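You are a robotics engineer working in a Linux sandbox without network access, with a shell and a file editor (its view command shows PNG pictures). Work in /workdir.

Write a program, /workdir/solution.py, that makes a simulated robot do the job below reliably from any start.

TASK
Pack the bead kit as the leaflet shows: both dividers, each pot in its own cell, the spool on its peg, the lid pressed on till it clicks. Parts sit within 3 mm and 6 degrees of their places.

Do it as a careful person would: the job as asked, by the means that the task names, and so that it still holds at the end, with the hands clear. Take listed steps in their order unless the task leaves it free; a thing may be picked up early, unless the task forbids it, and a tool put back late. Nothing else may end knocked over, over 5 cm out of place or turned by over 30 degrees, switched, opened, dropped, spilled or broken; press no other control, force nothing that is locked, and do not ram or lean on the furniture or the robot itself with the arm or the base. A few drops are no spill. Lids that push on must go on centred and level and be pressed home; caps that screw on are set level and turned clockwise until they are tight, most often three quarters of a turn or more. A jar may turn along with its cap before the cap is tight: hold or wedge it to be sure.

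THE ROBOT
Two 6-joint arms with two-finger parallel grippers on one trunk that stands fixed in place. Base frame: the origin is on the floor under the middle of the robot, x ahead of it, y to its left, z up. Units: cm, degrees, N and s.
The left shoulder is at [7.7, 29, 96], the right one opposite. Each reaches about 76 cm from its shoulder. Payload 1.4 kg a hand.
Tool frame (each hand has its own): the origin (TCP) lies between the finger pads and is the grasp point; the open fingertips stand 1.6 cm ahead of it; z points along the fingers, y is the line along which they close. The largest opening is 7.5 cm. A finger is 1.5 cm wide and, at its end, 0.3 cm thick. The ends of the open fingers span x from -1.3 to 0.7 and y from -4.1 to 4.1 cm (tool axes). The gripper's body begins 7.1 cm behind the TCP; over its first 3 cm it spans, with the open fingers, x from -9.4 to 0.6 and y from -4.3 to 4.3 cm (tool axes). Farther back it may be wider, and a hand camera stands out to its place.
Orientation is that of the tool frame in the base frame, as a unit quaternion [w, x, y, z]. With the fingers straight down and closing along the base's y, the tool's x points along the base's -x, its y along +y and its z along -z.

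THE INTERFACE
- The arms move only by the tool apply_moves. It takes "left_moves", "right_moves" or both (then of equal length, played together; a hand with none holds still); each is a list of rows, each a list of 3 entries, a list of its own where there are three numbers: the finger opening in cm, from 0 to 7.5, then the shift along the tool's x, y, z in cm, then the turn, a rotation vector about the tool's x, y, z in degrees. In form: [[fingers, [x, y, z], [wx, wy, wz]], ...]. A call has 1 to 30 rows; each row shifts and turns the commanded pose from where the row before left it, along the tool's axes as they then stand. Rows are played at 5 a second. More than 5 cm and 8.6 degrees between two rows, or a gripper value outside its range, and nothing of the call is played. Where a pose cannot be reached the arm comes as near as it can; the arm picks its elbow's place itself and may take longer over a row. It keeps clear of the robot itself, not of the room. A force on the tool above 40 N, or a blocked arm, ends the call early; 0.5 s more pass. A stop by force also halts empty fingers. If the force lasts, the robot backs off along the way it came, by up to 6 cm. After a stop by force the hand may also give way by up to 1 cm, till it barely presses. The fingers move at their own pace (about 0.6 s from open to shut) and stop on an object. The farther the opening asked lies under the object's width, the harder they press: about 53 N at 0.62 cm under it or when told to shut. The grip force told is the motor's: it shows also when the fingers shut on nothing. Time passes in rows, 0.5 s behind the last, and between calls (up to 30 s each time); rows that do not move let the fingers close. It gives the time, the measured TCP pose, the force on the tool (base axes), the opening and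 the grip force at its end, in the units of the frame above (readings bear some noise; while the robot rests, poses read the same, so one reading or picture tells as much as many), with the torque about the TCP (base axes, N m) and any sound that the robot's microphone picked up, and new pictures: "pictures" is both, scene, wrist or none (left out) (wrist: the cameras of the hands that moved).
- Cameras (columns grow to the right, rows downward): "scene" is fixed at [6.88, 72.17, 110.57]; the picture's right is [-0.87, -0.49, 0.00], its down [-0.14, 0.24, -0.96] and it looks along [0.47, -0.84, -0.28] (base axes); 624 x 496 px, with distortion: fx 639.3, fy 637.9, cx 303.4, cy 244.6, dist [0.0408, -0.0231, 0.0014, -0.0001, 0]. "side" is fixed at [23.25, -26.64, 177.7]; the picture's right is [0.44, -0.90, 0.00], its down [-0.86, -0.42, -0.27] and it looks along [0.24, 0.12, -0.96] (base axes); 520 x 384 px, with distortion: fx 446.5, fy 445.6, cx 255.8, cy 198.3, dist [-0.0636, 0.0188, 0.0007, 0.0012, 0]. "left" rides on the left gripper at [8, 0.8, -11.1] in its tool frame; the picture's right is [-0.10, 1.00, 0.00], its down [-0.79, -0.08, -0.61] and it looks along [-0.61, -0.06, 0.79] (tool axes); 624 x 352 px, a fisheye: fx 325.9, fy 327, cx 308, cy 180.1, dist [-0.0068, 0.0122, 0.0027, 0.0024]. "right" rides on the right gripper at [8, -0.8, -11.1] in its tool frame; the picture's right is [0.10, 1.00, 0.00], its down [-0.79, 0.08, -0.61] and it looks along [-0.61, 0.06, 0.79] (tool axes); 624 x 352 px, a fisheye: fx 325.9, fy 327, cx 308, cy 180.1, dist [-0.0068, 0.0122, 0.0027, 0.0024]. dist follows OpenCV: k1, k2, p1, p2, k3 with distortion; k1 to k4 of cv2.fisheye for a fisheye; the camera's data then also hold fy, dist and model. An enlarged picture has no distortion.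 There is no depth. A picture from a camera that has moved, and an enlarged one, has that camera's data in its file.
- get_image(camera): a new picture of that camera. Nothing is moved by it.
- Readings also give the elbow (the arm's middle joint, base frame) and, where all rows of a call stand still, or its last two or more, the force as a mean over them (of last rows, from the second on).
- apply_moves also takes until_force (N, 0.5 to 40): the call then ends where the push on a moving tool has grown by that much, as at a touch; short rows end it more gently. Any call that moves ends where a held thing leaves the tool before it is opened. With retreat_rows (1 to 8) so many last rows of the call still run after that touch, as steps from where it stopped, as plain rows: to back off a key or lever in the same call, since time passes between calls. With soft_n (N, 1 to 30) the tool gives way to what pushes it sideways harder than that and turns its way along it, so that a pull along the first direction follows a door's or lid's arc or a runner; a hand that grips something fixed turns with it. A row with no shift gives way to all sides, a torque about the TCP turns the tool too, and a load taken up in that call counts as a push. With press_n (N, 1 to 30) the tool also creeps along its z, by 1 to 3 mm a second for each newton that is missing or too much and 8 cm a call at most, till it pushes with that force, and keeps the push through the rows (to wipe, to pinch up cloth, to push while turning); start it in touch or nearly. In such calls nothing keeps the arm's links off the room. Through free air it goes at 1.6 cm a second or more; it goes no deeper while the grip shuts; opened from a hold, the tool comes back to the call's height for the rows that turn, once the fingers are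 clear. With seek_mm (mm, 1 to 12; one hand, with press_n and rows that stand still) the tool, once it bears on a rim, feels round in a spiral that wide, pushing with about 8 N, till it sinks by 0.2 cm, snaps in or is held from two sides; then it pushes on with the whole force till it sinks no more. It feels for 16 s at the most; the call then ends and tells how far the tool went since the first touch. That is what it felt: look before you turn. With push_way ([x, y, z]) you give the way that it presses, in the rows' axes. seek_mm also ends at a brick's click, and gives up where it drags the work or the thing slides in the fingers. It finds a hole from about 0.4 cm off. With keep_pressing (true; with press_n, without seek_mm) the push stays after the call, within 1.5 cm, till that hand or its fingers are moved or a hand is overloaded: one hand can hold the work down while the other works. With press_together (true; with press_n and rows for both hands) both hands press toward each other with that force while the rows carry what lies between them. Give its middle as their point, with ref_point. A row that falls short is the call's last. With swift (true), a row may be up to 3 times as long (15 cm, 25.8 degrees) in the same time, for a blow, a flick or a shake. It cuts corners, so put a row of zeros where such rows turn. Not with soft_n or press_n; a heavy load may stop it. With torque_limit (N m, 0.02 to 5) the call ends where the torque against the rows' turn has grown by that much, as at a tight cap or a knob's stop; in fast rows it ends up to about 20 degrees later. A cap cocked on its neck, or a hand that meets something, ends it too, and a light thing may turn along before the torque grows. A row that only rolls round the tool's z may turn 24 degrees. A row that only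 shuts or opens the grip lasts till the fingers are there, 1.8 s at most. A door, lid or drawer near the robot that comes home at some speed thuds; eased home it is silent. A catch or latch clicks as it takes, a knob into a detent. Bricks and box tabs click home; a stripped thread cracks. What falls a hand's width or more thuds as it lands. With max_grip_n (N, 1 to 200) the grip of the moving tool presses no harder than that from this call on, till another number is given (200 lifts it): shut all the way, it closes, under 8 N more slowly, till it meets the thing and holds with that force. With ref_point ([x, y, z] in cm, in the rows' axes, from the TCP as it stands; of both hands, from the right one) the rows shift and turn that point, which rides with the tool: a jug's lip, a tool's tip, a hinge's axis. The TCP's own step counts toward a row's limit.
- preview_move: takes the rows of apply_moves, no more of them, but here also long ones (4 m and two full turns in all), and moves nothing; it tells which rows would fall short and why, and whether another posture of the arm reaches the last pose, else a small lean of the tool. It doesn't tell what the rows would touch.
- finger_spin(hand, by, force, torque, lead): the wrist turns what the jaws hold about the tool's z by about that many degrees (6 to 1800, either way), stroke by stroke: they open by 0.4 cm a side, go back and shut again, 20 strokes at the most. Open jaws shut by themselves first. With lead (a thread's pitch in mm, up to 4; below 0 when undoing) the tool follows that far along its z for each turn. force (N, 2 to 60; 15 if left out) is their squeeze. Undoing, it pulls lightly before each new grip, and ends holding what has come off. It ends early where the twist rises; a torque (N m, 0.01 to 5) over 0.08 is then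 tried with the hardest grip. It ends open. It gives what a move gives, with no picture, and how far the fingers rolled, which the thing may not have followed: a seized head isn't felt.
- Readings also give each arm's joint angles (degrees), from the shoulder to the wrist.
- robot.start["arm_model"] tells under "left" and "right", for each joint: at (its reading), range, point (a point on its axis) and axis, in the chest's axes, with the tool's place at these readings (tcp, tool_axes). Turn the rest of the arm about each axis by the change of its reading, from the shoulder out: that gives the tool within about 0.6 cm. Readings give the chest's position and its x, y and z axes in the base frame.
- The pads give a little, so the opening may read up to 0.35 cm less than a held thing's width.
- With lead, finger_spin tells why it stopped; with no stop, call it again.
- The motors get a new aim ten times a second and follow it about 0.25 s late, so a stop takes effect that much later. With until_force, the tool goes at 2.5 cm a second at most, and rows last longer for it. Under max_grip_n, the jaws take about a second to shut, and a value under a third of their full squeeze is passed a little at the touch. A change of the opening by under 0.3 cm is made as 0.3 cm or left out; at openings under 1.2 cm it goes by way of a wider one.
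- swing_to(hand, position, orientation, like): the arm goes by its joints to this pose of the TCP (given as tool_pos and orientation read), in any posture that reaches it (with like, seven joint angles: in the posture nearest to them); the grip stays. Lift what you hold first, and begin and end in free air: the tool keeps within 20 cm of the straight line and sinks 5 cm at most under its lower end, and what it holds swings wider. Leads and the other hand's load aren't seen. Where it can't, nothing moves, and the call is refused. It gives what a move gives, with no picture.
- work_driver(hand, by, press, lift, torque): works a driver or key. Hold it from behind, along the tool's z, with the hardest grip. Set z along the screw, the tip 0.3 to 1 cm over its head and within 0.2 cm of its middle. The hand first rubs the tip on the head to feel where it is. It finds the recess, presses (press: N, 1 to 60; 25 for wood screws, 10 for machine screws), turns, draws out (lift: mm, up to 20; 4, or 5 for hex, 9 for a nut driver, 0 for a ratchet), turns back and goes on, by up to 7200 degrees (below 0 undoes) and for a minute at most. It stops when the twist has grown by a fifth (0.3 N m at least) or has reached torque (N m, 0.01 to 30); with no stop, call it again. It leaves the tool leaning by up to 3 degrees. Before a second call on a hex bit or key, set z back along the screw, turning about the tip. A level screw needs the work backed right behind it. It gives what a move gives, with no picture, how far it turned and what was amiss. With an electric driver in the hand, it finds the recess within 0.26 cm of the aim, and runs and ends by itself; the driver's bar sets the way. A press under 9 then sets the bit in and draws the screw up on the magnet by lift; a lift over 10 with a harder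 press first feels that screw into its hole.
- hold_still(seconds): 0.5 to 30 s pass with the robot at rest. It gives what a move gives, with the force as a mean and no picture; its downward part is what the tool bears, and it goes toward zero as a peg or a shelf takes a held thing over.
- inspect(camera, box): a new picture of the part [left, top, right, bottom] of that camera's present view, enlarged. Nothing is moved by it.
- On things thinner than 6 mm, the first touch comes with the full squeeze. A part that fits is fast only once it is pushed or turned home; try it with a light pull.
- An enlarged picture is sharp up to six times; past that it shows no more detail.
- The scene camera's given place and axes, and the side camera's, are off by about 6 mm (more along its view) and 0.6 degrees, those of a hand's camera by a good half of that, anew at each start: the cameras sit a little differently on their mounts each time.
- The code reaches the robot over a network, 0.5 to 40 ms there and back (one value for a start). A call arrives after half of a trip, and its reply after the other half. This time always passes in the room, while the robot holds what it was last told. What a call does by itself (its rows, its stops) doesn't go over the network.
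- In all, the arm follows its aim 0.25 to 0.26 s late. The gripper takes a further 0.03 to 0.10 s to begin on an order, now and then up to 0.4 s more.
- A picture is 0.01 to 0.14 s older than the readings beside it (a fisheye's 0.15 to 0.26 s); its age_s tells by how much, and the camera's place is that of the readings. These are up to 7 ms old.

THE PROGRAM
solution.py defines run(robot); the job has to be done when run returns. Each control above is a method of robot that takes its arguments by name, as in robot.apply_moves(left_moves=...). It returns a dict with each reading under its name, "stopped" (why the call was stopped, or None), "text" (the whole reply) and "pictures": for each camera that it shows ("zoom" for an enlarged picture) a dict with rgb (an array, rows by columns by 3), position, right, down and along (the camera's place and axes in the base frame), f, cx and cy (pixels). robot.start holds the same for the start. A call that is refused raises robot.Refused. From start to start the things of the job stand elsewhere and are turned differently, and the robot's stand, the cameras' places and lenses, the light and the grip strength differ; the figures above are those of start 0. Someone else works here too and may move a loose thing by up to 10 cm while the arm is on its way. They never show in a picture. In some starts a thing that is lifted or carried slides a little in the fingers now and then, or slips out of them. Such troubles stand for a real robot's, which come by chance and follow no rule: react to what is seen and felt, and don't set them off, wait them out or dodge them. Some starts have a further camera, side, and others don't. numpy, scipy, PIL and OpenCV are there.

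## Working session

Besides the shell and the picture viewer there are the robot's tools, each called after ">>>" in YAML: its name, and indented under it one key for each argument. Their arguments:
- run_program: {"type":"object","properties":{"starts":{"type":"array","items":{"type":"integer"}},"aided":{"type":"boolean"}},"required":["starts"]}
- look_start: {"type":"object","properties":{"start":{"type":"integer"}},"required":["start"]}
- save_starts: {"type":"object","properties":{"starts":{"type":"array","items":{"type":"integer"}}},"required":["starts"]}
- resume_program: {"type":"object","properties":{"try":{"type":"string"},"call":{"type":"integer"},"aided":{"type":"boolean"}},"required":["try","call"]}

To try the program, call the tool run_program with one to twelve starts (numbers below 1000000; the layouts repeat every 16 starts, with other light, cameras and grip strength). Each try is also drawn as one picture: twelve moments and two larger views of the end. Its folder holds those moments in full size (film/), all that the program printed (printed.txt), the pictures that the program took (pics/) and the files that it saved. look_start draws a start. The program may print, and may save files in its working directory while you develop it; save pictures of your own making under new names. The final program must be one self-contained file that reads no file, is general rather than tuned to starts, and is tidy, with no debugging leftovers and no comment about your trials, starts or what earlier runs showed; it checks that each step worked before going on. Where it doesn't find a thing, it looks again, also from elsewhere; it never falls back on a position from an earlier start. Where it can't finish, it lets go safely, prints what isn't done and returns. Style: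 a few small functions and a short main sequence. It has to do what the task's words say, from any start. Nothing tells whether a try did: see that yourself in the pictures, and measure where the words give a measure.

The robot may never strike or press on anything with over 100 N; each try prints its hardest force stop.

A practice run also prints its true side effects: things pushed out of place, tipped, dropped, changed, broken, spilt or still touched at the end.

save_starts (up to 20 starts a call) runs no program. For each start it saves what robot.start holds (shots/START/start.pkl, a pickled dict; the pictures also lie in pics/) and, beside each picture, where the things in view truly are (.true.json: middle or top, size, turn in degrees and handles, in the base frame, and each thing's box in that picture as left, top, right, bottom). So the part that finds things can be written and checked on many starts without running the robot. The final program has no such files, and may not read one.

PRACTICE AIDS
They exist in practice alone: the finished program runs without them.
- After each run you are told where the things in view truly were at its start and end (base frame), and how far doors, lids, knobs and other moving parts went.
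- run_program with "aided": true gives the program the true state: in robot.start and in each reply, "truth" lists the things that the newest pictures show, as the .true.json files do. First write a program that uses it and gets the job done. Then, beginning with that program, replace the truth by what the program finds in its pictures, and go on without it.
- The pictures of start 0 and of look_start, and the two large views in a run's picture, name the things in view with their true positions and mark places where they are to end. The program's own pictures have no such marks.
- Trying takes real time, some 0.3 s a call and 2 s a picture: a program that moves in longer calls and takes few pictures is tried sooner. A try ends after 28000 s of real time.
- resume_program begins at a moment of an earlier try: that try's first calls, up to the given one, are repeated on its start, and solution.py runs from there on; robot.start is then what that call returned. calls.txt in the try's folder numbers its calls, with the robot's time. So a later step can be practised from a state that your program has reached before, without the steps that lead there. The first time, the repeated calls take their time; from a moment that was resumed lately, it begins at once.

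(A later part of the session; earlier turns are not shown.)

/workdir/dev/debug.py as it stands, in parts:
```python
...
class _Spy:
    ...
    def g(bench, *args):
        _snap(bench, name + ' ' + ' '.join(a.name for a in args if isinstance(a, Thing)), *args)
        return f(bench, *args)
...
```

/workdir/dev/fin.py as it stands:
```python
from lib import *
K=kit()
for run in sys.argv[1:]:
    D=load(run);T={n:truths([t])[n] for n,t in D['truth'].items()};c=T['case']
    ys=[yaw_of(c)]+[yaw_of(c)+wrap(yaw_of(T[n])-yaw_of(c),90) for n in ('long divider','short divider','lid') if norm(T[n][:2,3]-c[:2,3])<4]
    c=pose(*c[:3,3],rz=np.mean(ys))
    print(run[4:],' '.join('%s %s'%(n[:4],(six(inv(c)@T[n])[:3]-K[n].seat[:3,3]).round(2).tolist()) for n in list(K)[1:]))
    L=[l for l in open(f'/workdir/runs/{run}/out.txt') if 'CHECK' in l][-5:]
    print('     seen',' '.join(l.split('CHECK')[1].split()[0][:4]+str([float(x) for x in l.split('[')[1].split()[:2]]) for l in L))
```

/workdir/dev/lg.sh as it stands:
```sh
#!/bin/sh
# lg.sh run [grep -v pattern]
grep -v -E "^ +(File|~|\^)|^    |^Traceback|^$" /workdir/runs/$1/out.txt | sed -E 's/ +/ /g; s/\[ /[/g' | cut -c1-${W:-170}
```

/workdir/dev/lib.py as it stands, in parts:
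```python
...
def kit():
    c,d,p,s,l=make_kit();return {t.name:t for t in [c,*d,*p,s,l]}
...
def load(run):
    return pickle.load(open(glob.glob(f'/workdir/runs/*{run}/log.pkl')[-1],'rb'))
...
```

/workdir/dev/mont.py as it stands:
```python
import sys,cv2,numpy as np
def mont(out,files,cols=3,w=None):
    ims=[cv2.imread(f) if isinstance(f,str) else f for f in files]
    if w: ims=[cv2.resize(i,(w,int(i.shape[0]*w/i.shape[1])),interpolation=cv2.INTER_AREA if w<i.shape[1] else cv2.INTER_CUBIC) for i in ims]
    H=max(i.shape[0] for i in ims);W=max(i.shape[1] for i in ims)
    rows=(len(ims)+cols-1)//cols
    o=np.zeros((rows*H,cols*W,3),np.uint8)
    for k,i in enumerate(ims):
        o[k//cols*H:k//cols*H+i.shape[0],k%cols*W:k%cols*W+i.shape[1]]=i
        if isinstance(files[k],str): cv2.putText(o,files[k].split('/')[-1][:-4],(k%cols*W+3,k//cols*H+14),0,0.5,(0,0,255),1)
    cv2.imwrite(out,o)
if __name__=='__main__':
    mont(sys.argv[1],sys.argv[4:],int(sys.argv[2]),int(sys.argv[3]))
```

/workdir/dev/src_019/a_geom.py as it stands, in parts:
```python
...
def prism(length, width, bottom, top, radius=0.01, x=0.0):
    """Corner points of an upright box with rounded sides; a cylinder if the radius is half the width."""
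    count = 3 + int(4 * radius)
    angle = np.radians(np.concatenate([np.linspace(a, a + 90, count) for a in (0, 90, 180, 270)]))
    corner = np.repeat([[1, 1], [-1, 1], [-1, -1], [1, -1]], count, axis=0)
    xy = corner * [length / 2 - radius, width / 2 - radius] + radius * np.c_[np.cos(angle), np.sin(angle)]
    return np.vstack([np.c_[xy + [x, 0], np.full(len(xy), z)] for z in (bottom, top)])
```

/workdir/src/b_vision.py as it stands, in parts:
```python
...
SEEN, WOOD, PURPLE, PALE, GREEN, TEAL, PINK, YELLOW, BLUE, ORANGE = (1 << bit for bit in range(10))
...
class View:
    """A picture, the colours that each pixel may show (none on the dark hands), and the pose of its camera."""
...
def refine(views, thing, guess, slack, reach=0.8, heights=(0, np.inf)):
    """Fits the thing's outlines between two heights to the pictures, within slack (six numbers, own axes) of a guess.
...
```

```bash
cd /workdir; cat src/g_job.py; cat dev/debug.py; cat dev/sv.py; ls dev | head -100; ls
```

```text
# ---------------------------------------------------------------- the steps

def hover(bench, hand, target):
    """Holds the load at a pose in the case, and corrects that by what the cameras see."""
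    hand.travel(lifted(bench.case.pose @ target @ inv(hand.hold), 1.5))
    hand.settle(bench.case.pose @ target @ inv(hand.hold))
    bench.observe(hand)
    hand.settle(bench.case.pose @ target @ inv(hand.hold))


def lower(bench, hand, target, lead, height, within, beyond):
    """Aims a leading point of the load at a pose in the case from about this height, and sinks it there and beyond.

    Gives the load's pose in the case.
    """
    for round_ in range(8):
        goal, tip = bench.case.pose @ target @ lead, hand.hold @ lead
        miss, away = abs(hand.wrist_miss(goal, tip)), gap(hand.pose @ tip, goal)
        note('AIM', hand.wrist_miss(goal, tip), 'away', away, 'q', hand.q)
        if miss.max() > 1.3 or norm(away[3:5]) > 1.5 + 1.4 * max(height, -away[2]):
            hand.glide(hand.raised(goal @ inv(tip), height))
        elif not 0.15 < -away[2] < height + 0.4:
            hand.sink(-away[2] - height)
        elif round_ and (miss < within).all():
            break
        hand.tap_wrist(np.clip(hand.wrist_miss(goal, tip), -1.5, 1.5), 0.7 * np.array(within))
        bench.observe(hand)
    hand.sink(beyond - away[2])
    return bench.observe(hand)


def ends(thing, seat, T):
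    """How far the two ends of a thing at a pose are from their places."""
    points = np.multiply([[-0.5, 0, 0], [0.5, 0, 0]], thing.size)
    return place(inv(seat) @ T, points) - points


def slot_in(bench, hand, seat):
    """Leads the held divider into its slots, near corner first, and pushes it home; True if it went in."""
    thing = hand.held
    lead = pose(-thing.size[0] / 2)
    gate = seat @ lead @ pose(0.2, 0, RIM - FLOOR + 0.1, ry=-2.5) @ inv(lead)
    hover(bench, hand, lifted(gate, 1.2))
    off = ends(thing, seat, lower(bench, hand, gate, lead, 0.7, (0.25, 0.16, 0.3), 1.2))
    for _ in range(3):
        note('ENDS', off.ravel())
        if off[:, 2].max() > 1.95 and abs(off[:, 1]).max() < 0.25:
            hand.sink(0.7)
            off = ends(thing, seat, bench.observe(hand))
    if off[:, 2].max() > 1.95 or abs(off[:, 1]).max() > 0.2:
        return False
    for height in (1.2, -0.3, -0.6):
        hand.glide(lifted(bench.case.pose @ seat @ inv(hand.hold), height))
        off = ends(thing, seat, bench.observe(hand))
        note('DOWN', off.ravel())
        if off[:, 2].max() < 0.12:
            break
    return off[:, 2].max() < 0.9


def set_in(bench, hand, seat):
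    """Stands the held pot or spool on its place; True if it is there."""
    thing, lead = hand.held, np.eye(4)
    hover(bench, hand, lifted(seat, 5))
    seen = lower(bench, hand, lifted(seat, RIM - FLOOR - 0.1), lead, 0.8, (0.2, 0.2, 3) if thing is bench.spool else (0.3, 0.4, 3), 0.8)
    if seen[2, 3] > 2.55:
        hand.sink(0.7)
        if bench.observe(hand)[2, 3] > 2.55:
            return False
    for _ in range(4):
        if thing is bench.spool:
            hand.glide(lifted(bench.case.pose @ seat @ inv(hand.hold), -0.3))
            seen = bench.observe(hand)
        else:
            seen = lower(bench, hand, seat, lead, 0.65, (0.2, 0.25, 3), 0.1)
        if norm(gap(seen, seat)[:2]) < (0.25 if thing is bench.spool else 0.14) and seen[2, 3] < FLOOR + 0.2:
            return True
    return False


def put_on(bench, hand, seat):
    """Hooks the held lid over the far end of the case, draws it level and presses it; True if it clicked."""
    lead, hand.heard = pose(8.4), ''
    gate = seat @ lead @ pose(0.1, 0, RIM - seat[2, 3], ry=1.5) @ inv(lead)
    hover(bench, hand, inv(bench.case.pose) @ hand.raised(bench.case.pose @ gate @ inv(hand.hold), 2.4) @ hand.hold)
    height = lower(bench, hand, gate, lead, 2.4, (0.35, 0.2, 0.45), 0.8)[2, 3]
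    if height > RIM + 0.5:
        raise Trouble('the lid stands on the pots')
    if height < RIM - 0.17:
        hand.glide(bench.case.pose @ seat @ pose(-0.4) @ inv(hand.hold))
        for force in (8, 14, 20, 25, 30, 35):
            hand.push(force)
            note('PUSH', force, hand.heard, offness(inv(bench.case.pose) @ hand.load, hand.held))
            if 'snap' in hand.heard:
                return True
    return False


def pack(bench, thing):
    """Takes a thing to its place in the case, and lets go only once it sits there."""
    case, hands = bench.case, bench.hands
    if thing in bench.dividers:
        turn_case(bench, thing)
        if len(bench.sightings) < 2:
            bench.calibrate()
    if thing is bench.lid:
        hands = [min(hands, key=lambda hand: abs(wrap(yaw_of(case.pose) - hand.bearing(case.pose[:2, 3]), 180)))]
    hand = bench.use(bench.holder(thing) or fetch(bench, thing, hands))
    obstacles = bench.in_fingers_way(thing)
    seat = min(thing.turned(thing.seat), key=lambda T: hand.effort(case.pose @ T @ inv(hand.hold), hand.width + 0.8, obstacles))
    step = put_on if thing is bench.lid else set_in if thing.round else slot_in
    for _ in range(5):
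        if step(bench, hand, seat):
            break
        hand.relax()
        hand.sink(-2)
    else:
        raise Trouble(f'the {thing.name} does not go in')
    bench.packed.append(thing)
    hand.let_go()
    if thing is not bench.lid:
        bench.check()


def get_ready(bench):
    """Finds the case, and learns the cameras' places and the arms' errors."""
    found = [search(bench.overview(hand), bench.case, (50, 0, TABLE), (28, 40)) for hand in bench.hands]
    bench.case.pose, score = max(found, key=lambda pair: pair[1])
    note('case', six(bench.case.pose), score)
    for hand in bench.hands:
        for inward in (20, 35, 5):
            bench.use(hand).travel(hand.perch(42, inward, 18))
            hand.gains = white_balance(hand.look().lens['rgb'])
            if hand.find_fingertips():
                break
        note('tips', inward, six(hand.mount))
    bench.calibrate()


def take_stock(bench):
    """Frees the hands and finds everything. A divider stays in the hand, as it can't stand on the table."""
    for hand in bench.hands:
        hand.withdraw()
        if hand.held and hand.held not in bench.dividers:
            put_away(bench, hand)
        hand.park()
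    if not bench.sightings:
        get_ready(bench)
    bench.survey()
    if bench.packed:
        bench.check()


def leave(bench, hand):
    hand.withdraw()
    if hand.held:
        put_away(bench, hand)
    hand.park()


def attempt(bench, step, *arguments):
    """Runs a step; True if it worked."""
    try:
        step(bench, *arguments)
    except (Trouble, bench.hands[0].robot.Refused) as trouble:
        print(f'{step.__name__}: {trouble}')
        note('TROUBLE', trouble)
        return False
    return True


def work(bench, well=True):
    for _ in range(20):
        if bench.loose:
            well = (well or attempt(bench, take_stock)) and attempt(bench, pack, bench.loose[0])
    for hand in bench.hands:
        attempt(bench, leave, hand)
    print('Not packed: ' + ', '.join(thing.name for thing in bench.loose) if bench.loose else 'The kit is packed and closed.')


def run(robot):
    work(Bench(robot), False)


# ================================================================ DEBUG
import pickle, os, traceback
np.set_printoptions(precision=2, suppress=True, linewidth=220, floatmode='fixed', sign=' ')
_D = dict(plays=[], fits=[], views=[], calls=[], t=0, truth={}, out=None, snaps={})
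_NAMES = {'purple bead case': 'case', 'pink bead pot': 'pink pot', 'yellow bead pot': 'yellow pot', 'blue bead pot': 'blue pot', 'orange bead pot': 'orange pot', 'elastic cord spool': 'spool', 'clear case lid': 'lid', 'long divider': 'long divider', 'short divider': 'short divider'}


def note(*a):
    if _D['out']:
        print('%4.0f c%d v%d' % (_D['t'], len(_D['calls']), len(_D['views']) - 1), *['%.2f' % x if isinstance(x, (float, np.floating)) else x for x in a], file=_D['out'], flush=True)


class _Spy:
    def __init__(s, robot):
        s.r = robot; s.start = robot.start; s.Refused = robot.Refused

    def __getattr__(s, name):
        def call(**k):
            r = getattr(s.r, name)(**k)
            _D['t'] = r.get('time', _D['t'])
            for t in r.get('truth') or []:
                if t['name'] in _NAMES: _D['truth'][_NAMES[t['name']]] = t
            _D['calls'].append((name, k, {a: b for a, b in r.items() if a != 'pictures'}))
            if name == 'apply_moves':
                extra = [l for l in r['text'].split('\n') if not l.startswith(('time', 'left_', 'right_', 'chest', 'truth', 'stops so far')) and 'joints allow' not in l]
                if r['stopped'] or extra: note('!!', str(r['stopped'])[:110], str(extra)[:200])
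            return r
        return call


_View_init, _refine, _run = View.__init__, refine, run


def _view(self, picture, camera, gains):
    _View_init(self, picture, camera, gains)
    self.number = len(_D['views'])
    p = dict(picture); p['rgb'] = cv2.imencode('.png', picture['rgb'])[1]
    _D['views'].append(dict(pic=p, camera=camera, gains=gains, truth=dict(_D['truth']), t=_D['t'], call=len(_D['calls'])))


def refine(views, thing, guess, *a, **k):
    r = _refine(views, thing, guess, *a, **k)
    for view in views:
        _D['fits'].append(dict(view=view.number, views=[v.number for v in views], camera=view.camera, name=thing.name, guess=guess, args=a, kw=k, T=r[0], support=r[1]))
    return r


_play = Arm.play


def _played(self, aims, **k):
    q, aim = self.q, self.aim
    try:
        _play(self, aims, **k)
    finally:
        _D['plays'].append(dict(side=self.side, q0=q, aim0=aim, aims=np.array(aims), q=self.q, sag=self.sag.copy(), offset=self.offset.copy(), call=len(_D['calls']), by=traceback.extract_stack()[-2].name))


def offness(T, thing):
    return min((six(inv(S) @ T) for S in ([thing.seat] if thing.round else thing.turned(thing.seat))), key=lambda v: abs(v[5]))


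def _things(bench):
    return {t.name: t for t in (bench.case, *bench.dividers, *bench.pots, bench.spool, bench.lid, bench.rack)}


def _snap(bench, label, *args):
    hands = [{k: v.name if isinstance(v, Thing) else v for k, v in h.__dict__.items() if k not in ('robot', 'lens', 'reply')} for h in bench.hands]
    for h, d in zip(bench.hands, hands):
        d['lens'] = {k: v for k, v in h.lens.items() if k != 'rgb'}; d['shape'] = h.lens['rgb'].shape
    state = dict(hands=hands, things={n: (t.pose, t.foot) for n, t in _things(bench).items()}, packed=[t.name for t in bench.packed],
                 rest={k: v for k, v in bench.__dict__.items() if k in ('table', 'front', 'surveys')},
                 sightings=[[(h.side, q, T) for h, q, T in s] for s in bench.sightings], args=[a.side if isinstance(a, Hand) else a.name if isinstance(a, Thing) else a for a in args])
    _D['snaps'][len(_D['calls'])] = (label, pickle.dumps(state))
    note('SNAP', label)


def _restore(robot, blob):
    state, bench = pickle.loads(blob), Bench.__new__(Bench)
    bench.case, bench.dividers, bench.pots, bench.spool, bench.lid = make_kit()
    bench.rack = Thing('rack', (16, 10, 1.2), [], [], [])
    things, bench.hands = _things(bench), []
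    for d in state['hands']:
        h = Hand.__new__(Hand); h.__dict__.update(d); h.robot = robot; h.lens['rgb'] = np.zeros(d['shape'], np.uint8); h.held = things.get(h.held); h.reply = robot.start
        bench.hands.append(h)
    sides = {h.side: h for h in bench.hands}
    for n, (T, foot) in state['things'].items(): things[n].pose, things[n].foot = T, foot
    bench.packed = [things[n] for n in state['packed']]; bench.__dict__.update(state['rest'])
    bench.sightings = [[(sides[s], q, T) for s, q, T in l] for l in state['sightings']]
    return bench, [{**sides, **things}.get(a, a) if isinstance(a, str) else a for a in state['args']]


def _snapped(name):
    f = globals().get(name)
    def g(bench, *args):
        _snap(bench, name + ' ' + ' '.join(a.name for a in args if isinstance(a, Thing)), *args)
        return f(bench, *args)
    if f: globals()[name] = g


for _n in ('pack', 'set_in', 'slot_in', 'put_on'): _snapped(_n)


def run(robot):
    View.__init__, Arm.play = _view, _played
    _D['out'] = open('out.txt', 'w')
    try:
        _run(_Spy(robot))
    except SystemExit:
        pass
    except Exception:
        note(traceback.format_exc()); print(traceback.format_exc()[-300:])
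    finally:
        note('end'); _D['out'] = None
        pickle.dump(_D, open('log.pkl', 'wb'))
# sv.py run views... [c] [wN] : montage of views with fits
from lib import *
a=sys.argv[1:];cls='c' in a;w=[int(x[1:]) for x in a if x[0]=='w'] or [400];ims=[]
for x in a:
    if 'start' in x: D=load(x)
    elif x[0].isdigit():
        r=[int(k) for k in x.split('-')]
        for i in range(r[0],min(r[-1]+1,len(D['views']))):
            ims.append(show(D,i))
            if cls: ims.append(show(D,i,True))
H=max(i.shape[0] for i in ims);ims=[cv2.copyMakeBorder(i,0,H-i.shape[0],0,0,0) for i in ims]
mont('/workdir/dev/a.png',ims,min(len(ims),max(1,1900//w[0])),w[0])
D.pkl
F.pkl
L.pkl
S.pkl
a.png
arm.py
b.png
base.py
crop.py
debug.py
e_job_old.py
ed.py
fake.py
fin.py
fr.py
fr2.py
kin.py
l1.py
l2.py
l3.py
lg.sh
lib.py
mont.py
pl.py
raw.py
rel.py
rs.py
sheet_left.png
sheet_right.png
sheet_scene.png
sheet_side.png
src_013
src_018
src_019
src_old
sv.py
t1.py
t10.py
t11.py
t2.py
t3.py
t4.py
t5.py
t6.py
t7.py
t8.py
t9.py
tab.py
u1.py
u10.py
u2.py
u3.py
u4.py
u5.py
u6.py
u7.py
u8.py
u9.py
v1.py
v2.py
v3.py
vis.py
w0.py
w1.py
w2.py
w3.py
w4.py
w5.py
w6.py
w7.py
x1.py
x2.py
x3.py
x_zoom.py
y1.py
y2.py
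y3.pkl
y3.py
y4.py
y5.py
y6.py
z1.py
z2.py
z3.py
z4.py
z5.py
z6.py
__pycache__
build.sh
dev
pics
runs
shots
solution.py
src
start0
```

```bash
cd /workdir/dev; python3 sv.py 021_start30 166 167 c w470; cat lib.py | head -60
```

```text
import sys,glob,json,pickle,time,os;sys.path.insert(0,'/workdir/dev')
for f in sorted(glob.glob('/workdir/src/*.py')): exec(compile(open(f).read(),f,'exec'))
from mont import mont
np.set_printoptions(precision=2,suppress=True,linewidth=200,floatmode='fixed',sign=' ')
PAL=np.uint8([[120,120,120],[0,0,0],[200,60,150],[255,255,255],[0,200,0],[130,130,0],[180,100,255],[0,255,255],[255,120,0],[0,120,255]])
def campose(p):
    T=np.eye(4);T[:3,:3]=cv2.Rodrigues(cv2.Rodrigues(np.array([p['right'],p['down'],p['along']]).T)[0])[0];T[:3,3]=p['position'];return T
def bgr(v): return np.clip(v.rgb[:,:,::-1],0,255).astype(np.uint8).copy()
PAL=np.uint8([[120,120,120],[0,0,0],[70,110,140],[200,60,150],[255,255,255],[0,200,0],[130,130,0],[180,100,255],[0,255,255],[255,120,0],[0,120,255]])
NAMES={'purple bead case':'case','pink bead pot':'pink pot','yellow bead pot':'yellow pot','blue bead pot':'blue pot','orange bead pot':'orange pot','elastic cord spool':'spool','clear case lid':'lid','long divider':'long divider','short divider':'short divider'}
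def truths(l): return {NAMES[t['name']]:pose(*t['centre'][:2],t['foot_top_z'][0],rz=t['yaw']) for t in l if t['name'] in NAMES}
def layout(s): return truths(sum((json.load(open(f))['things'] for f in glob.glob(f'/workdir/shots/{s%16}/pics/*.true.json')),[]))
def kit():
    c,d,p,s,l=make_kit();return {t.name:t for t in [c,*d,*p,s,l]}
def draw(v,thing,T,im=None,col=(0,0,255)):
    im=bgr(v) if im is None else im
    for *c,pts in thing.shapes:
        X,N=outline(v,T,pts)
        for a in v.pixels(place(T,X)):
            if np.abs(a).max()<3000: cv2.circle(im,tuple(np.round(a*8).astype(int).tolist()),6,col,-1,cv2.LINE_AA,3)
    return im
def note(*a): print(*['%.2f' % x if isinstance(x, (float, np.floating)) else x for x in a])
def load(run):
    return pickle.load(open(glob.glob(f'/workdir/runs/*{run}/log.pkl')[-1],'rb'))
def view(D,i):
    d=D['views'][i];p=dict(d['pic']);p['rgb']=cv2.imdecode(p['rgb'],1);v=View(p,d['camera'],d['gains']);v.number=i;return v
def show(D,i,cls=False):
    v=view(D,i);im=paint(v) if cls else bgr(v);K=kit();best={}
    for f in D['fits']:
        if f['view']==i and f['support']>=best.get(f['name'],f)['support']: best[f['name']]=f
    for f in best.values(): v.camera=f.get('camera',v.camera);draw(v,K[f['name']],f['T'],im)
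    cv2.putText(im,'v%d '%i+' '.join('%s %.2f'%(f['name'][:5],f['support']) for f in best.values()),(5,im.shape[0]-10),0,.9,(0,255,255),2);return im
def reading(D,i):
    "last reply with joint readings before view i, and the side of the view"
    k=D['views'][i]['call'];side=D['calls'][k-1][1]['camera']
    while 'left_joint angles' not in D['calls'][k-1][2]: k-=1
    return D['calls'][k-1][2],side

def paint(v):
    im=np.zeros(v.rgb.shape,np.uint8)
    for bit,c in((SEEN,(120,120,120)),(WOOD,(70,110,140)),(PURPLE,(200,60,150)),(PALE,(255,255,255)),(GREEN,(0,200,0)),(TEAL,(130,130,0)),(PINK,(180,100,255)),(YELLOW,(0,255,255)),(BLUE,(255,120,0)),(ORANGE,(0,120,255))): im[v.colours&bit>0]=c
    im[v.colours&(PALE|PURPLE)==PALE|PURPLE]=(255,190,230)
    return im
def drawfit(v,thing,T,im):
    for a,b,corners in thing.shapes:
        P,N=outline(v,T,corners);px=v.pixels(place(T,P));o=find_edges(v,px,N,4,a,b)
        vis=v.shows(px[:,None]+N[:,None]*[[-2],[4]],a|b).all(1)
        for p,d,k in zip(px,o,vis):
            col=(0,255,0) if abs(d)<1.3 else (0,255,255) if np.isfinite(d) else (0,0,255) if k else (255,0,0)
            if np.abs(p).max()<3000: cv2.circle(im,tuple(np.round(p*8).astype(int).tolist()),9,col,-1,cv2.LINE_AA,3)
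    return im
def sheet(ims,w=470):
    H=max(i.shape[0]*w//i.shape[1] for i in ims);ims=[cv2.resize(i,(w,i.shape[0]*w//i.shape[1]),interpolation=cv2.INTER_AREA if i.shape[1]>w else cv2.INTER_CUBIC) for i in ims]
    mont('/workdir/dev/a.png',[cv2.copyMakeBorder(i,0,H-i.shape[0],0,0,0) for i in ims],min(len(ims),max(1,1900//w)),w)
def label(im,t): cv2.putText(im,t,(5,im.shape[0]-10),0,.9,(0,255,255),2);return im
```

View /workdir/dev/a.png

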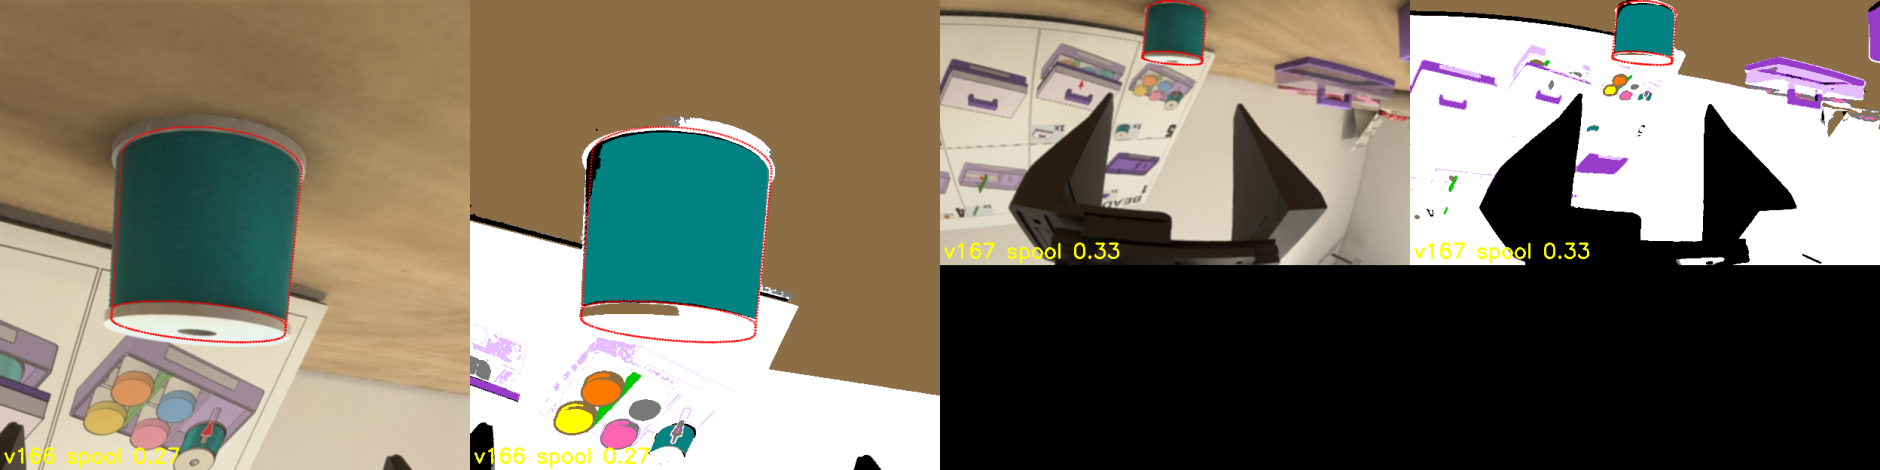

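```bash
cd /workdir/dev; cat > s1.py <<'E'
from lib import *
runs=sorted(glob.glob('/workdir/runs/*0[12][0-9]_start*/log.pkl'))
runs=[r for r in runs if any(k in r for k in('016_','017_','018_','019_','021_'))]
S=[]
for r in runs:
    D=pickle.load(open(r,'rb'));n=0
    for f in D['fits']:
        if f['name']=='spool' and f['view']==f['views'][0]:
            kind='sight' if f['args'][0][0]==2 else 'check' if f['args'][0][2]==0.05 else 'obs'
            if kind=='sight':
                n+=1
                if n>4: continue
            cams=[g['camera'] for g in D['fits'] if g['name']=='spool' and g['views']==f['views']][:len(f['views'])]
            S.append(dict(run=r.split('/')[-2],kind=kind,f=f,views=[D['views'][i] for i in f['views']],cams=cams))
print(len(S),{k:sum(s['kind']==k for s in S) for k in('sight','check','obs')})
pickle.dump(S,open('SP.pkl','wb'))
E
python3 s1.py
cat > s2.py <<'E'
from lib import *
S=pickle.load(open('SP.pkl','rb'));K=kit();sp=K['spool'];old=list(sp.shapes)
cord=prism(4.27,4.27,0.22,3.78,2.135)
V={'old':old,
 'A':[old[0],(TEAL,WOOD,cord)],
 'B':[old[0],(TEAL,WOOD,cord),(PALE,WOOD,prism(4.6,4.6,0,0.22,2.3))],
 'C':[old[0],(TEAL,SEEN,prism(4.27,4.27,0.22,3.6,2.135))]}
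def mk(d,c):
    p=dict(d['pic']);p['rgb']=cv2.imdecode(p['rgb'],1);return View(p,c,d['gains'])
for s in S:
    if s['kind']!=sys.argv[1]: continue
    vs=[mk(d,c) for d,c in zip(s['views'],s['cams'])];f=s['f'];t=s['views'][0]['truth'].get('spool')
    c=np.array(t['centre'][:2]) if t and s['kind']=='sight' else f['T'][:2,3]
    line='%s v%d el%2.0f'%(s['run'][-12:],f['view'],np.degrees(np.arcsin((vs[0].camera[2,3]-78)/norm(vs[0].camera[:3,3]-f['T'][:3,3]-[0,0,4]))))
    for k,sh in V.items():
        sp.shapes=sh;T,su=refine(vs,sp,f['guess'],*f['args'],**f['kw'])
        line+=' | %s %s %.2f'%(k,np.r_[T[:2,3]-c,T[2,3]-f['guess'][2,3]],su)
    print(line)
E
python3 s2.py sight | cut -c1-200
```

```text
89 {'sight': 22, 'check': 15, 'obs': 52}
019_start24 v151 el36 | old [ 0.38 -1.22 -0.30] 0.78 | A [ 0.31 -1.23 -0.25] 0.90 | B [ 0.38 -1.22 -0.30] 0.73 | C [ 0.35 -1.21 -0.28] 0.66
019_start24 v152 el43 | old [-0.15 -0.55 -0.09] 0.87 | A [-0.17 -0.48 -0.04] 0.93 | B [-0.15 -0.55 -0.09] 0.78 | C [-0.16 -0.52 -0.06] 0.61
019_start28 v55 el34 | old [-0.18  0.92  0.21] 0.74 | A [-0.30  0.83  0.30] 0.92 | B [-0.19  0.92  0.22] 0.71 | C [-0.21  0.92  0.23] 0.56
019_start28 v127 el44 | old [-0.18  0.58 -0.33] 0.85 | A [-0.23  0.59 -0.30] 0.90 | B [-0.19  0.57 -0.33] 0.77 | C [-0.23  0.59 -0.30] 0.67
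019_start32 v207 el63 | old [-0.16 -1.38 -0.09] 0.84 | A [-0.17 -1.41 -0.06] 0.98 | B [-0.16 -1.38 -0.09] 0.67 | C [-0.18 -1.43 -0.04] 0.58
019_start33 v58 el34 | old [ 1.27  0.76  0.11] 0.75 | A [ 1.15  0.64  0.20] 0.93 | B [ 1.27  0.75  0.11] 0.73 | C [ 1.24  0.73  0.13] 0.55
019_start33 v130 el44 | old [ 1.88  0.38 -0.20] 0.83 | A [ 1.84  0.38 -0.16] 0.86 | B [ 1.88  0.38 -0.19] 0.73 | C [ 1.84  0.39 -0.16] 0.66
019_start39 v146 el45 | old [ 0.19 -0.50 -0.23] 0.86 | A [ 0.15 -0.47 -0.19] 0.94 | B [ 0.19 -0.50 -0.23] 0.72 | C [ 0.15 -0.48 -0.19] 0.70
021_start22 v182 el46 | old [ 0.16 -0.09 -0.00] 0.84 | A [ 0.13 -0.09  0.02] 0.87 | B [ 0.16 -0.09 -0.00] 0.74 | C [ 0.11 -0.09  0.03] 0.63
021_start22 v183 el44 | old [ 0.29 -0.17  0.03] 0.87 | A [ 0.28 -0.14  0.05] 0.90 | B [ 0.29 -0.17  0.03] 0.79 | C [ 0.27 -0.15  0.04] 0.63
021_start25 v173 el34 | old [ 0.38  0.28  0.12] 0.83 | A [ 0.30  0.30  0.17] 0.82 | B [ 0.38  0.28  0.12] 0.81 | C [ 0.35  0.29  0.14] 0.64
021_start25 v174 el65 | old [ 0.54 -0.36  0.34] 0.86 | A [ 0.55 -0.33  0.37] 0.99 | B [ 0.54 -0.36  0.35] 0.68 | C [ 0.55 -0.31  0.39] 0.57
021_start26 v69 el35 | old [ 0.40  0.15  0.13] 0.72 | A [ 0.37  0.12  0.15] 0.70 | B [ 0.40  0.15  0.13] 0.69 | C [ 0.36  0.12  0.16] 0.55
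021_start26 v158 el45 | old [ 0.28 -0.16 -0.12] 0.83 | A [ 0.26 -0.15 -0.11] 0.90 | B [ 0.28 -0.17 -0.12] 0.73 | C [ 0.24 -0.15 -0.09] 0.69
021_start30 v166 el 8 | old [ 1.33  0.23 -0.10] 0.27 | A [ 0.54 -0.21  0.36] 0.21 | B [ 0.41 -0.33  0.12] 0.37 | C [ 0.50 -0.26  0.10] 0.40
021_start30 v167 el 8 | old [ 1.20  0.06 -0.09] 0.33 | A [ 0.08 -0.64  0.16] 0.42 | B [ 0.11 -0.63  0.16] 0.41 | C [ 0.68 -0.21  0.03] 0.34
021_start30 v174 el 8 | old [ 1.29  0.24 -0.19] 0.29 | A [ 0.42 -0.25  0.28] 0.20 | B [ 0.38 -0.31  0.03] 0.42 | C [ 0.46 -0.25  0.01] 0.43
021_start30 v175 el 8 | old [ 1.14  0.07 -0.19] 0.30 | A [ 0.06 -0.59  0.06] 0.39 | B [ 0.19 -0.52  0.04] 0.43 | C [ 0.58 -0.28 -0.04] 0.25
021_start31 v147 el44 | old [ 0.16 -0.20 -0.04] 0.75 | A [ 0.10 -0.20 -0.00] 0.81 | B [ 0.16 -0.20 -0.04] 0.63 | C [ 0.13 -0.18 -0.02] 0.64
021_start31 v148 el53 | old [ 0.78 -0.10 -0.04] 0.88 | A [ 0.75 -0.08 -0.00] 0.94 | B [ 0.78 -0.10 -0.03] 0.78 | C [ 0.73 -0.07  0.01] 0.68
021_start33 v64 el33 | old [ 0.25  0.17  0.17] 0.74 | A [ 0.12  0.05  0.26] 0.93 | B [ 0.24  0.17  0.18] 0.74 | C [ 0.23  0.20  0.17] 0.60
021_start33 v157 el43 | old [-0.14 -0.08 -0.08] 0.82 | A [-0.19 -0.07 -0.04] 0.92 | B [-0.14 -0.08 -0.08] 0.73 | C [-0.18 -0.06 -0.05] 0.69
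```

```bash
cd /workdir; W=200 dev/lg.sh 021_start30 | grep -n -B3 -A2 -m3 'fell short' | cut -c1-260; echo ------; W=200 dev/lg.sh 021_start22 | grep -n -B8 -A1 -m3 'TROUBLE' | cut -c1-220
```

```text
646-3202 c1531 v558 sight spool [68.73 1.58 73.69 -0.26 0.00 35.40] moved [1.23 -0.12 -0.13] score 0.40 support 0.28
647-3202 c1532 v559 sight spool [68.55 1.43 73.69 -0.07 0.04 32.44] moved [1.05 -0.27 -0.13] score 0.36 support 0.35
648-3236 c1543 v562 !! None ['right hand out of reach, approached as far as the arm can: row 29 (row 29: joint 4 at its end (1 is at the shoulder); short by 0.5 cm and 1.0 degrees)']
649:3236 c1543 v562 TROUBLE the right arm fell short
650-3272 c1559 v568 find case [45.16 3.79 73.87 0.00 0.00 -126.52] 0.45
651-3272 c1559 v568 find lid [64.80 29.20 73.82 0.00 0.00 126.00] 0.43
--
686-3491 c1652 v603 sight spool [67.80 0.99 73.92 -0.42 -0.04 32.69] moved [0.30 -0.91 0.10] score 0.40 support 0.30
687-3491 c1653 v604 sight spool [68.57 1.41 73.72 -0.25 -0.03 28.58] moved [1.07 -0.49 -0.10] score 0.38 support 0.31
688-3509 c1658 v604 !! None ['left hand out of reach, approached as far as the arm can: row 1 (row 1: joint 4 at its end (1 is at the shoulder); short by 0.5 cm and 1.0 degrees)']
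689:3509 c1658 v604 TROUBLE the left arm fell short
690-3548 c1677 v610 find case [45.46 3.69 73.87 0.00 0.00 -126.52] 0.43
691-3548 c1677 v610 find lid [65.40 29.80 73.82 0.00 0.00 123.00] 0.43
------
380- 995 c643 v196 plan lid 10.24 ('left', array([46.00, -9.00, 0.00]), 'pitch', 60)
381- 997 c645 v197 sight lid [64.89 37.19 74.17 0.17 -0.23 62.71] moved [0.03 0.33 0.03] score 0.53 support 0.39
382-1004 c648 v197 gripped 1.32 [0.20 0.30 -0.08 -0.34 0.23 0.32] q [5.39 70.36 50.76 28.98 143.96 47.24]
383-1019 c656 v197 set down [0.12 -0.12 -0.02 0.14 -0.03 0.17]
384-1024 c660 v197 plan lid 13.55 ('right', array([46.20, 8.87, 59.23]), 'pitch', 20)
385-1045 c667 v198 sight lid [45.43 -8.81 73.89 -0.19 0.29 -0.19] moved [-0.45 0.08 0.12] score 0.73 support 0.46
386-1052 c670 v198 gripped 1.32 [0.25 -0.01 -0.02 -0.00 0.20 0.17] q [29.24 41.52 90.47 31.45 99.66 28.49]
387-1054 c672 v198 SNAP put_on 
388:1060 c674 v198 TROUBLE a pose is beyond the right arm
389-1074 c681 v198 set down [-0.13 -0.18 -0.04 -0.20 0.12 0.03]
--
440-1178 c749 v223 plan lid 3.49 ('right', array([42.00, -12.00, 90.00]), 'pitch', 0)
441-1187 c752 v224 sight lid [46.14 -28.63 73.86 -0.14 0.21 0.40] moved [-0.06 -0.03 0.10] score 0.74 support 0.39
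442-1194 c755 v224 gripped 1.32 [0.09 -0.05 -0.13 0.03 0.17 0.07] q [2.14 49.74 76.07 55.23 90.26 2.42]
443-1208 c763 v224 set down [-0.07 -0.00 -0.00 -0.36 0.36 0.05]
444-1214 c767 v224 plan lid 12.09 ('right', array([46.05, 8.74, 59.06]), 'pitch', 20)
445-1219 c771 v225 sight lid [42.30 -11.96 73.92 -0.22 0.06 89.62] moved [0.20 -0.00 0.16] score 0.67 support 0.44
446-1225 c774 v225 gripped 1.32 [-0.05 -0.11 -0.23 0.19 -0.09 -0.08] q [23.97 36.97 98.61 37.41 72.07 -63.60]
447-1228 c776 v225 SNAP put_on 
448:1230 c777 v225 TROUBLE a pose is beyond the right arm
449-1242 c784 v225 set down [-0.07 -0.09 -0.01 0.05 -0.00 -0.01]
--
458-1291 c806 v233 CHECK pink pot [0.05 0.09 -0.00 0.00 0.01 -0.00] 0.83
459-1291 c806 v233 SNAP pack lid
460-1291 c806 v233 plan lid 9.80 ('right', array([45.55, 8.85, 59.06]), 'pitch', 20)
461-1298 c809 v234 sight lid [46.51 -28.77 73.83 -0.09 0.37 0.39] moved [-0.29 -0.77 0.07] score 0.73 support 0.42
462-1305 c812 v234 gripped 1.32 [0.06 -0.07 -0.11 0.07 -0.11 0.04] q [2.04 33.86 104.88 22.75 90.41 2.27]
463-1308 c814 v234 SNAP put_on 
464-1318 c818 v235 case left [0.67 -0.09 -0.05 0.46 -0.27 0.08] support 0.98
465-1318 c818 v235 SEEN lid [1.12 -0.42 2.85 -0.58 -0.18 0.08] change [0.48 -0.40 -0.01 -0.07 -0.01 0.21] support 0.15
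466:1318 c818 v235 TROUBLE the lid is not where it was held
467-1332 c825 v235 set down [-0.51 -0.05 -1.05 0.01 1.33 0.07]
```

```bash
cd /workdir; W=200 dev/lg.sh 021_start33 | grep -n -B8 -A22 -m1 'TROUBLE' | cut -c1-220; cd dev; python3 fin.py 021_start33 021_start22 021_start31 021_start30 021_start26 021_start25 | cut -c1-220
```

```text
79- 333 c176 v63 plan spool 1.81 ('right', array([44.50, -30.00, 0.00]), 'pitch', 30)
80- 344 c180 v64 sight spool [43.35 7.97 74.15 0.27 -0.64 45.70] moved [0.05 0.67 0.15] score 0.73 support 0.74
81- 351 c183 v64 gripped 4.46 [0.24 -0.04 0.01 -0.02 0.31 -0.02] q [44.37 51.43 78.07 23.30 89.47 1.45]
82- 366 c191 v64 set down [0.03 -0.12 0.10 -0.12 0.31 -0.11]
83- 371 c195 v64 plan case 1.32 ('right', array([37.63, 1.11, -135.29]), 'pitch', 0)
84- 379 c199 v65 sight case [37.78 -2.95 74.01 0.07 0.08 133.85] moved [0.24 0.13 0.01] score 0.61 support 0.94
85- 388 c204 v65 gripped 0.22 [-0.09 -0.02 0.37 -0.02 -0.11 0.02] q [36.80 53.28 75.27 55.42 90.47 -4.58]
86- 389 c205 v65 !! stopped in row 5 (right hand): the held thing left the tool; the commanded pose is now the measured one ['stopped in row 5 (right hand): the held thing left the tool; the commanded po
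87: 389 c205 v65 TROUBLE stopped in row 5 (right hand): the held thing left the tool; the commanded pose is now the measured one
88- 435 c229 v71 find case [38.14 -3.54 74.00 0.00 0.00 130.93] 0.49
89- 435 c229 v71 find lid [55.00 25.40 73.97 0.00 0.00 72.00] 0.48
90- 435 c229 v71 find spool [44.70 -30.10 73.97 0.00 0.00 0.00] 0.56
91- 435 c229 v71 find orange pot [48.10 -11.30 73.97 0.00 0.00 0.00] 0.64
92- 435 c229 v71 find blue pot [57.70 -31.70 73.97 0.00 0.00 0.00] 0.73
93- 435 c229 v71 find yellow pot [37.30 -33.90 73.97 0.00 0.00 0.00] 0.76
94- 435 c229 v71 find pink pot [57.50 0.50 73.97 0.00 0.00 0.00] 0.56
95- 435 c229 v71 find short divider [42.25 22.85 74.57 0.00 0.00 87.00] 0.38
96- 444 c231 v72 case left [-0.28 0.22 -0.26 -0.01 0.67 3.04] support 0.95
97- 444 c232 v73 case right [-0.20 0.80 -0.17 0.11 0.61 2.92] support 0.94
98- 444 c232 v73 CHECK long divider [0.02 -0.01 -0.04 0.00 0.05 0.11] 0.64
99- 444 c232 v73 SNAP pack short divider
100- 444 c232 v73 case to [37.63 1.11 73.97 0.00 0.00 -135.29] cost 0.00 []
101- 444 c232 v73 plan case 1.32 ('right', array([37.63, 1.11, -135.29]), 'pitch', 0)
102- 453 c236 v74 sight case [37.80 -2.97 74.01 0.01 0.13 133.96] moved [-0.34 0.57 0.01] score 0.61 support 0.92
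103- 462 c241 v74 gripped 0.22 [0.05 -0.08 0.57 0.00 0.01 -0.04] q [36.87 53.27 74.75 55.84 90.49 -4.55]
104- 478 c249 v74 set down [-0.07 -0.09 -0.08 -0.30 0.26 -0.24]
105- 483 c253 v74 plan short divider 1.55 ('left', array([35.60, -0.91, -45.06]), 'pitch', 10)
106- 496 c258 v75 sight short divider [41.26 23.60 74.57 0.00 0.00 -90.60] moved [-0.99 0.75 -0.00] score 0.72 support 0.75
107- 503 c262 v75 gripped 0.18 [-0.19 0.15 -0.08 -0.38 -0.27 -0.03] q [14.30 35.91 106.38 36.66 79.38 -75.37]
108- 506 c264 v75 SNAP slot_in 
109- 516 c269 v76 case left [-0.19 0.01 0.03 0.01 0.02 0.20] support 0.97
start33 long [-0.03, -0.0, 0.0] shor [-0.03, -0.0, 0.0] pink [0.14, 0.04, 0.0] yell [-0.05, 0.04, 0.0] blue [-0.01, 0.1, 0.0] oran [0.02, 0.03, 0.0] spoo [0.06, -0.14, 0.0] lid [0.0, 0.0, -0.0]
     seen pink[0.04, 0.08] yell[-0.18, 0.07] blue[-0.08, 0.06] oran[-0.11, -0.01] spoo[-0.07, -0.04]
start22 long [-0.08, 0.0, 0.0] shor [0.0, 0.05, 0.0] pink [-0.02, 0.01, 0.0] yell [-0.31, -0.11, 0.0] blue [-0.26, -0.01, 0.0] oran [-0.37, -0.02, 0.0] spoo [-0.01, 0.05, 0.0] lid [-0.0, 0.0, -0.0]
     seen yell[0.13, -0.1] blue[-0.16, -0.01] oran[-0.0, -0.08] spoo[0.03, 0.08] pink[0.08, -0.06]
start31 long [-0.03, 0.01, 0.0] shor [-0.03, 0.01, 0.0] pink [0.05, -0.01, 0.0] yell [-0.04, -0.09, 0.0] blue [0.03, 0.02, 0.0] oran [0.08, -0.09, 0.0] spoo [0.02, 0.03, 0.0] lid [0.0, 0.0, -0.0]
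     seen pink[-0.03, 0.0] yell[-0.06, -0.07] blue[-0.08, 0.09] oran[-0.01, -0.06] spoo[-0.04, 0.04]
start30 long [-0.0, 0.01, 0.0] shor [-0.0, 0.01, 0.0] pink [0.02, 0.0, 0.0] yell [0.02, -0.01, 0.0] blue [0.04, -0.06, 0.0] oran [-0.17, 0.03, 0.0] spoo [-6.37, 19.11, -0.4] lid [-32.8, 0.83, -2.3]
     seen oran[-0.16, 0.01] pink[0.05, 0.04] yell[-0.0, -0.03] blue[-0.0, -0.02] oran[-0.12, 0.03]
start26 long [0.05, -0.0, 0.0] shor [0.05, -0.0, 0.0] pink [0.22, -0.07, 0.0] yell [-0.03, -0.06, 0.0] blue [0.05, -0.01, 0.0] oran [-0.06, -0.01, 0.0] spoo [0.04, -0.07, 0.0] lid [0.0, -0.0, -0.0]
     seen pink[0.16, -0.05] yell[-0.09, -0.02] blue[0.04, 0.01] oran[-0.03, 0.02] spoo[-0.06, -0.07]
start25 long [-0.06, -0.02, 0.0] shor [-0.06, -0.02, 0.0] pink [0.04, 0.07, 0.0] yell [-0.02, -0.04, 0.0] blue [0.0, 0.2, 0.0] oran [0.08, 0.07, 0.0] spoo [-0.09, -0.01, 0.0] lid [0.0, -0.0, -0.0]
     seen pink[-0.07, 0.0] yell[-0.11, -0.04] blue[-0.04, 0.16] oran[0.0, 0.04] spoo[0.04, 0.07]
```

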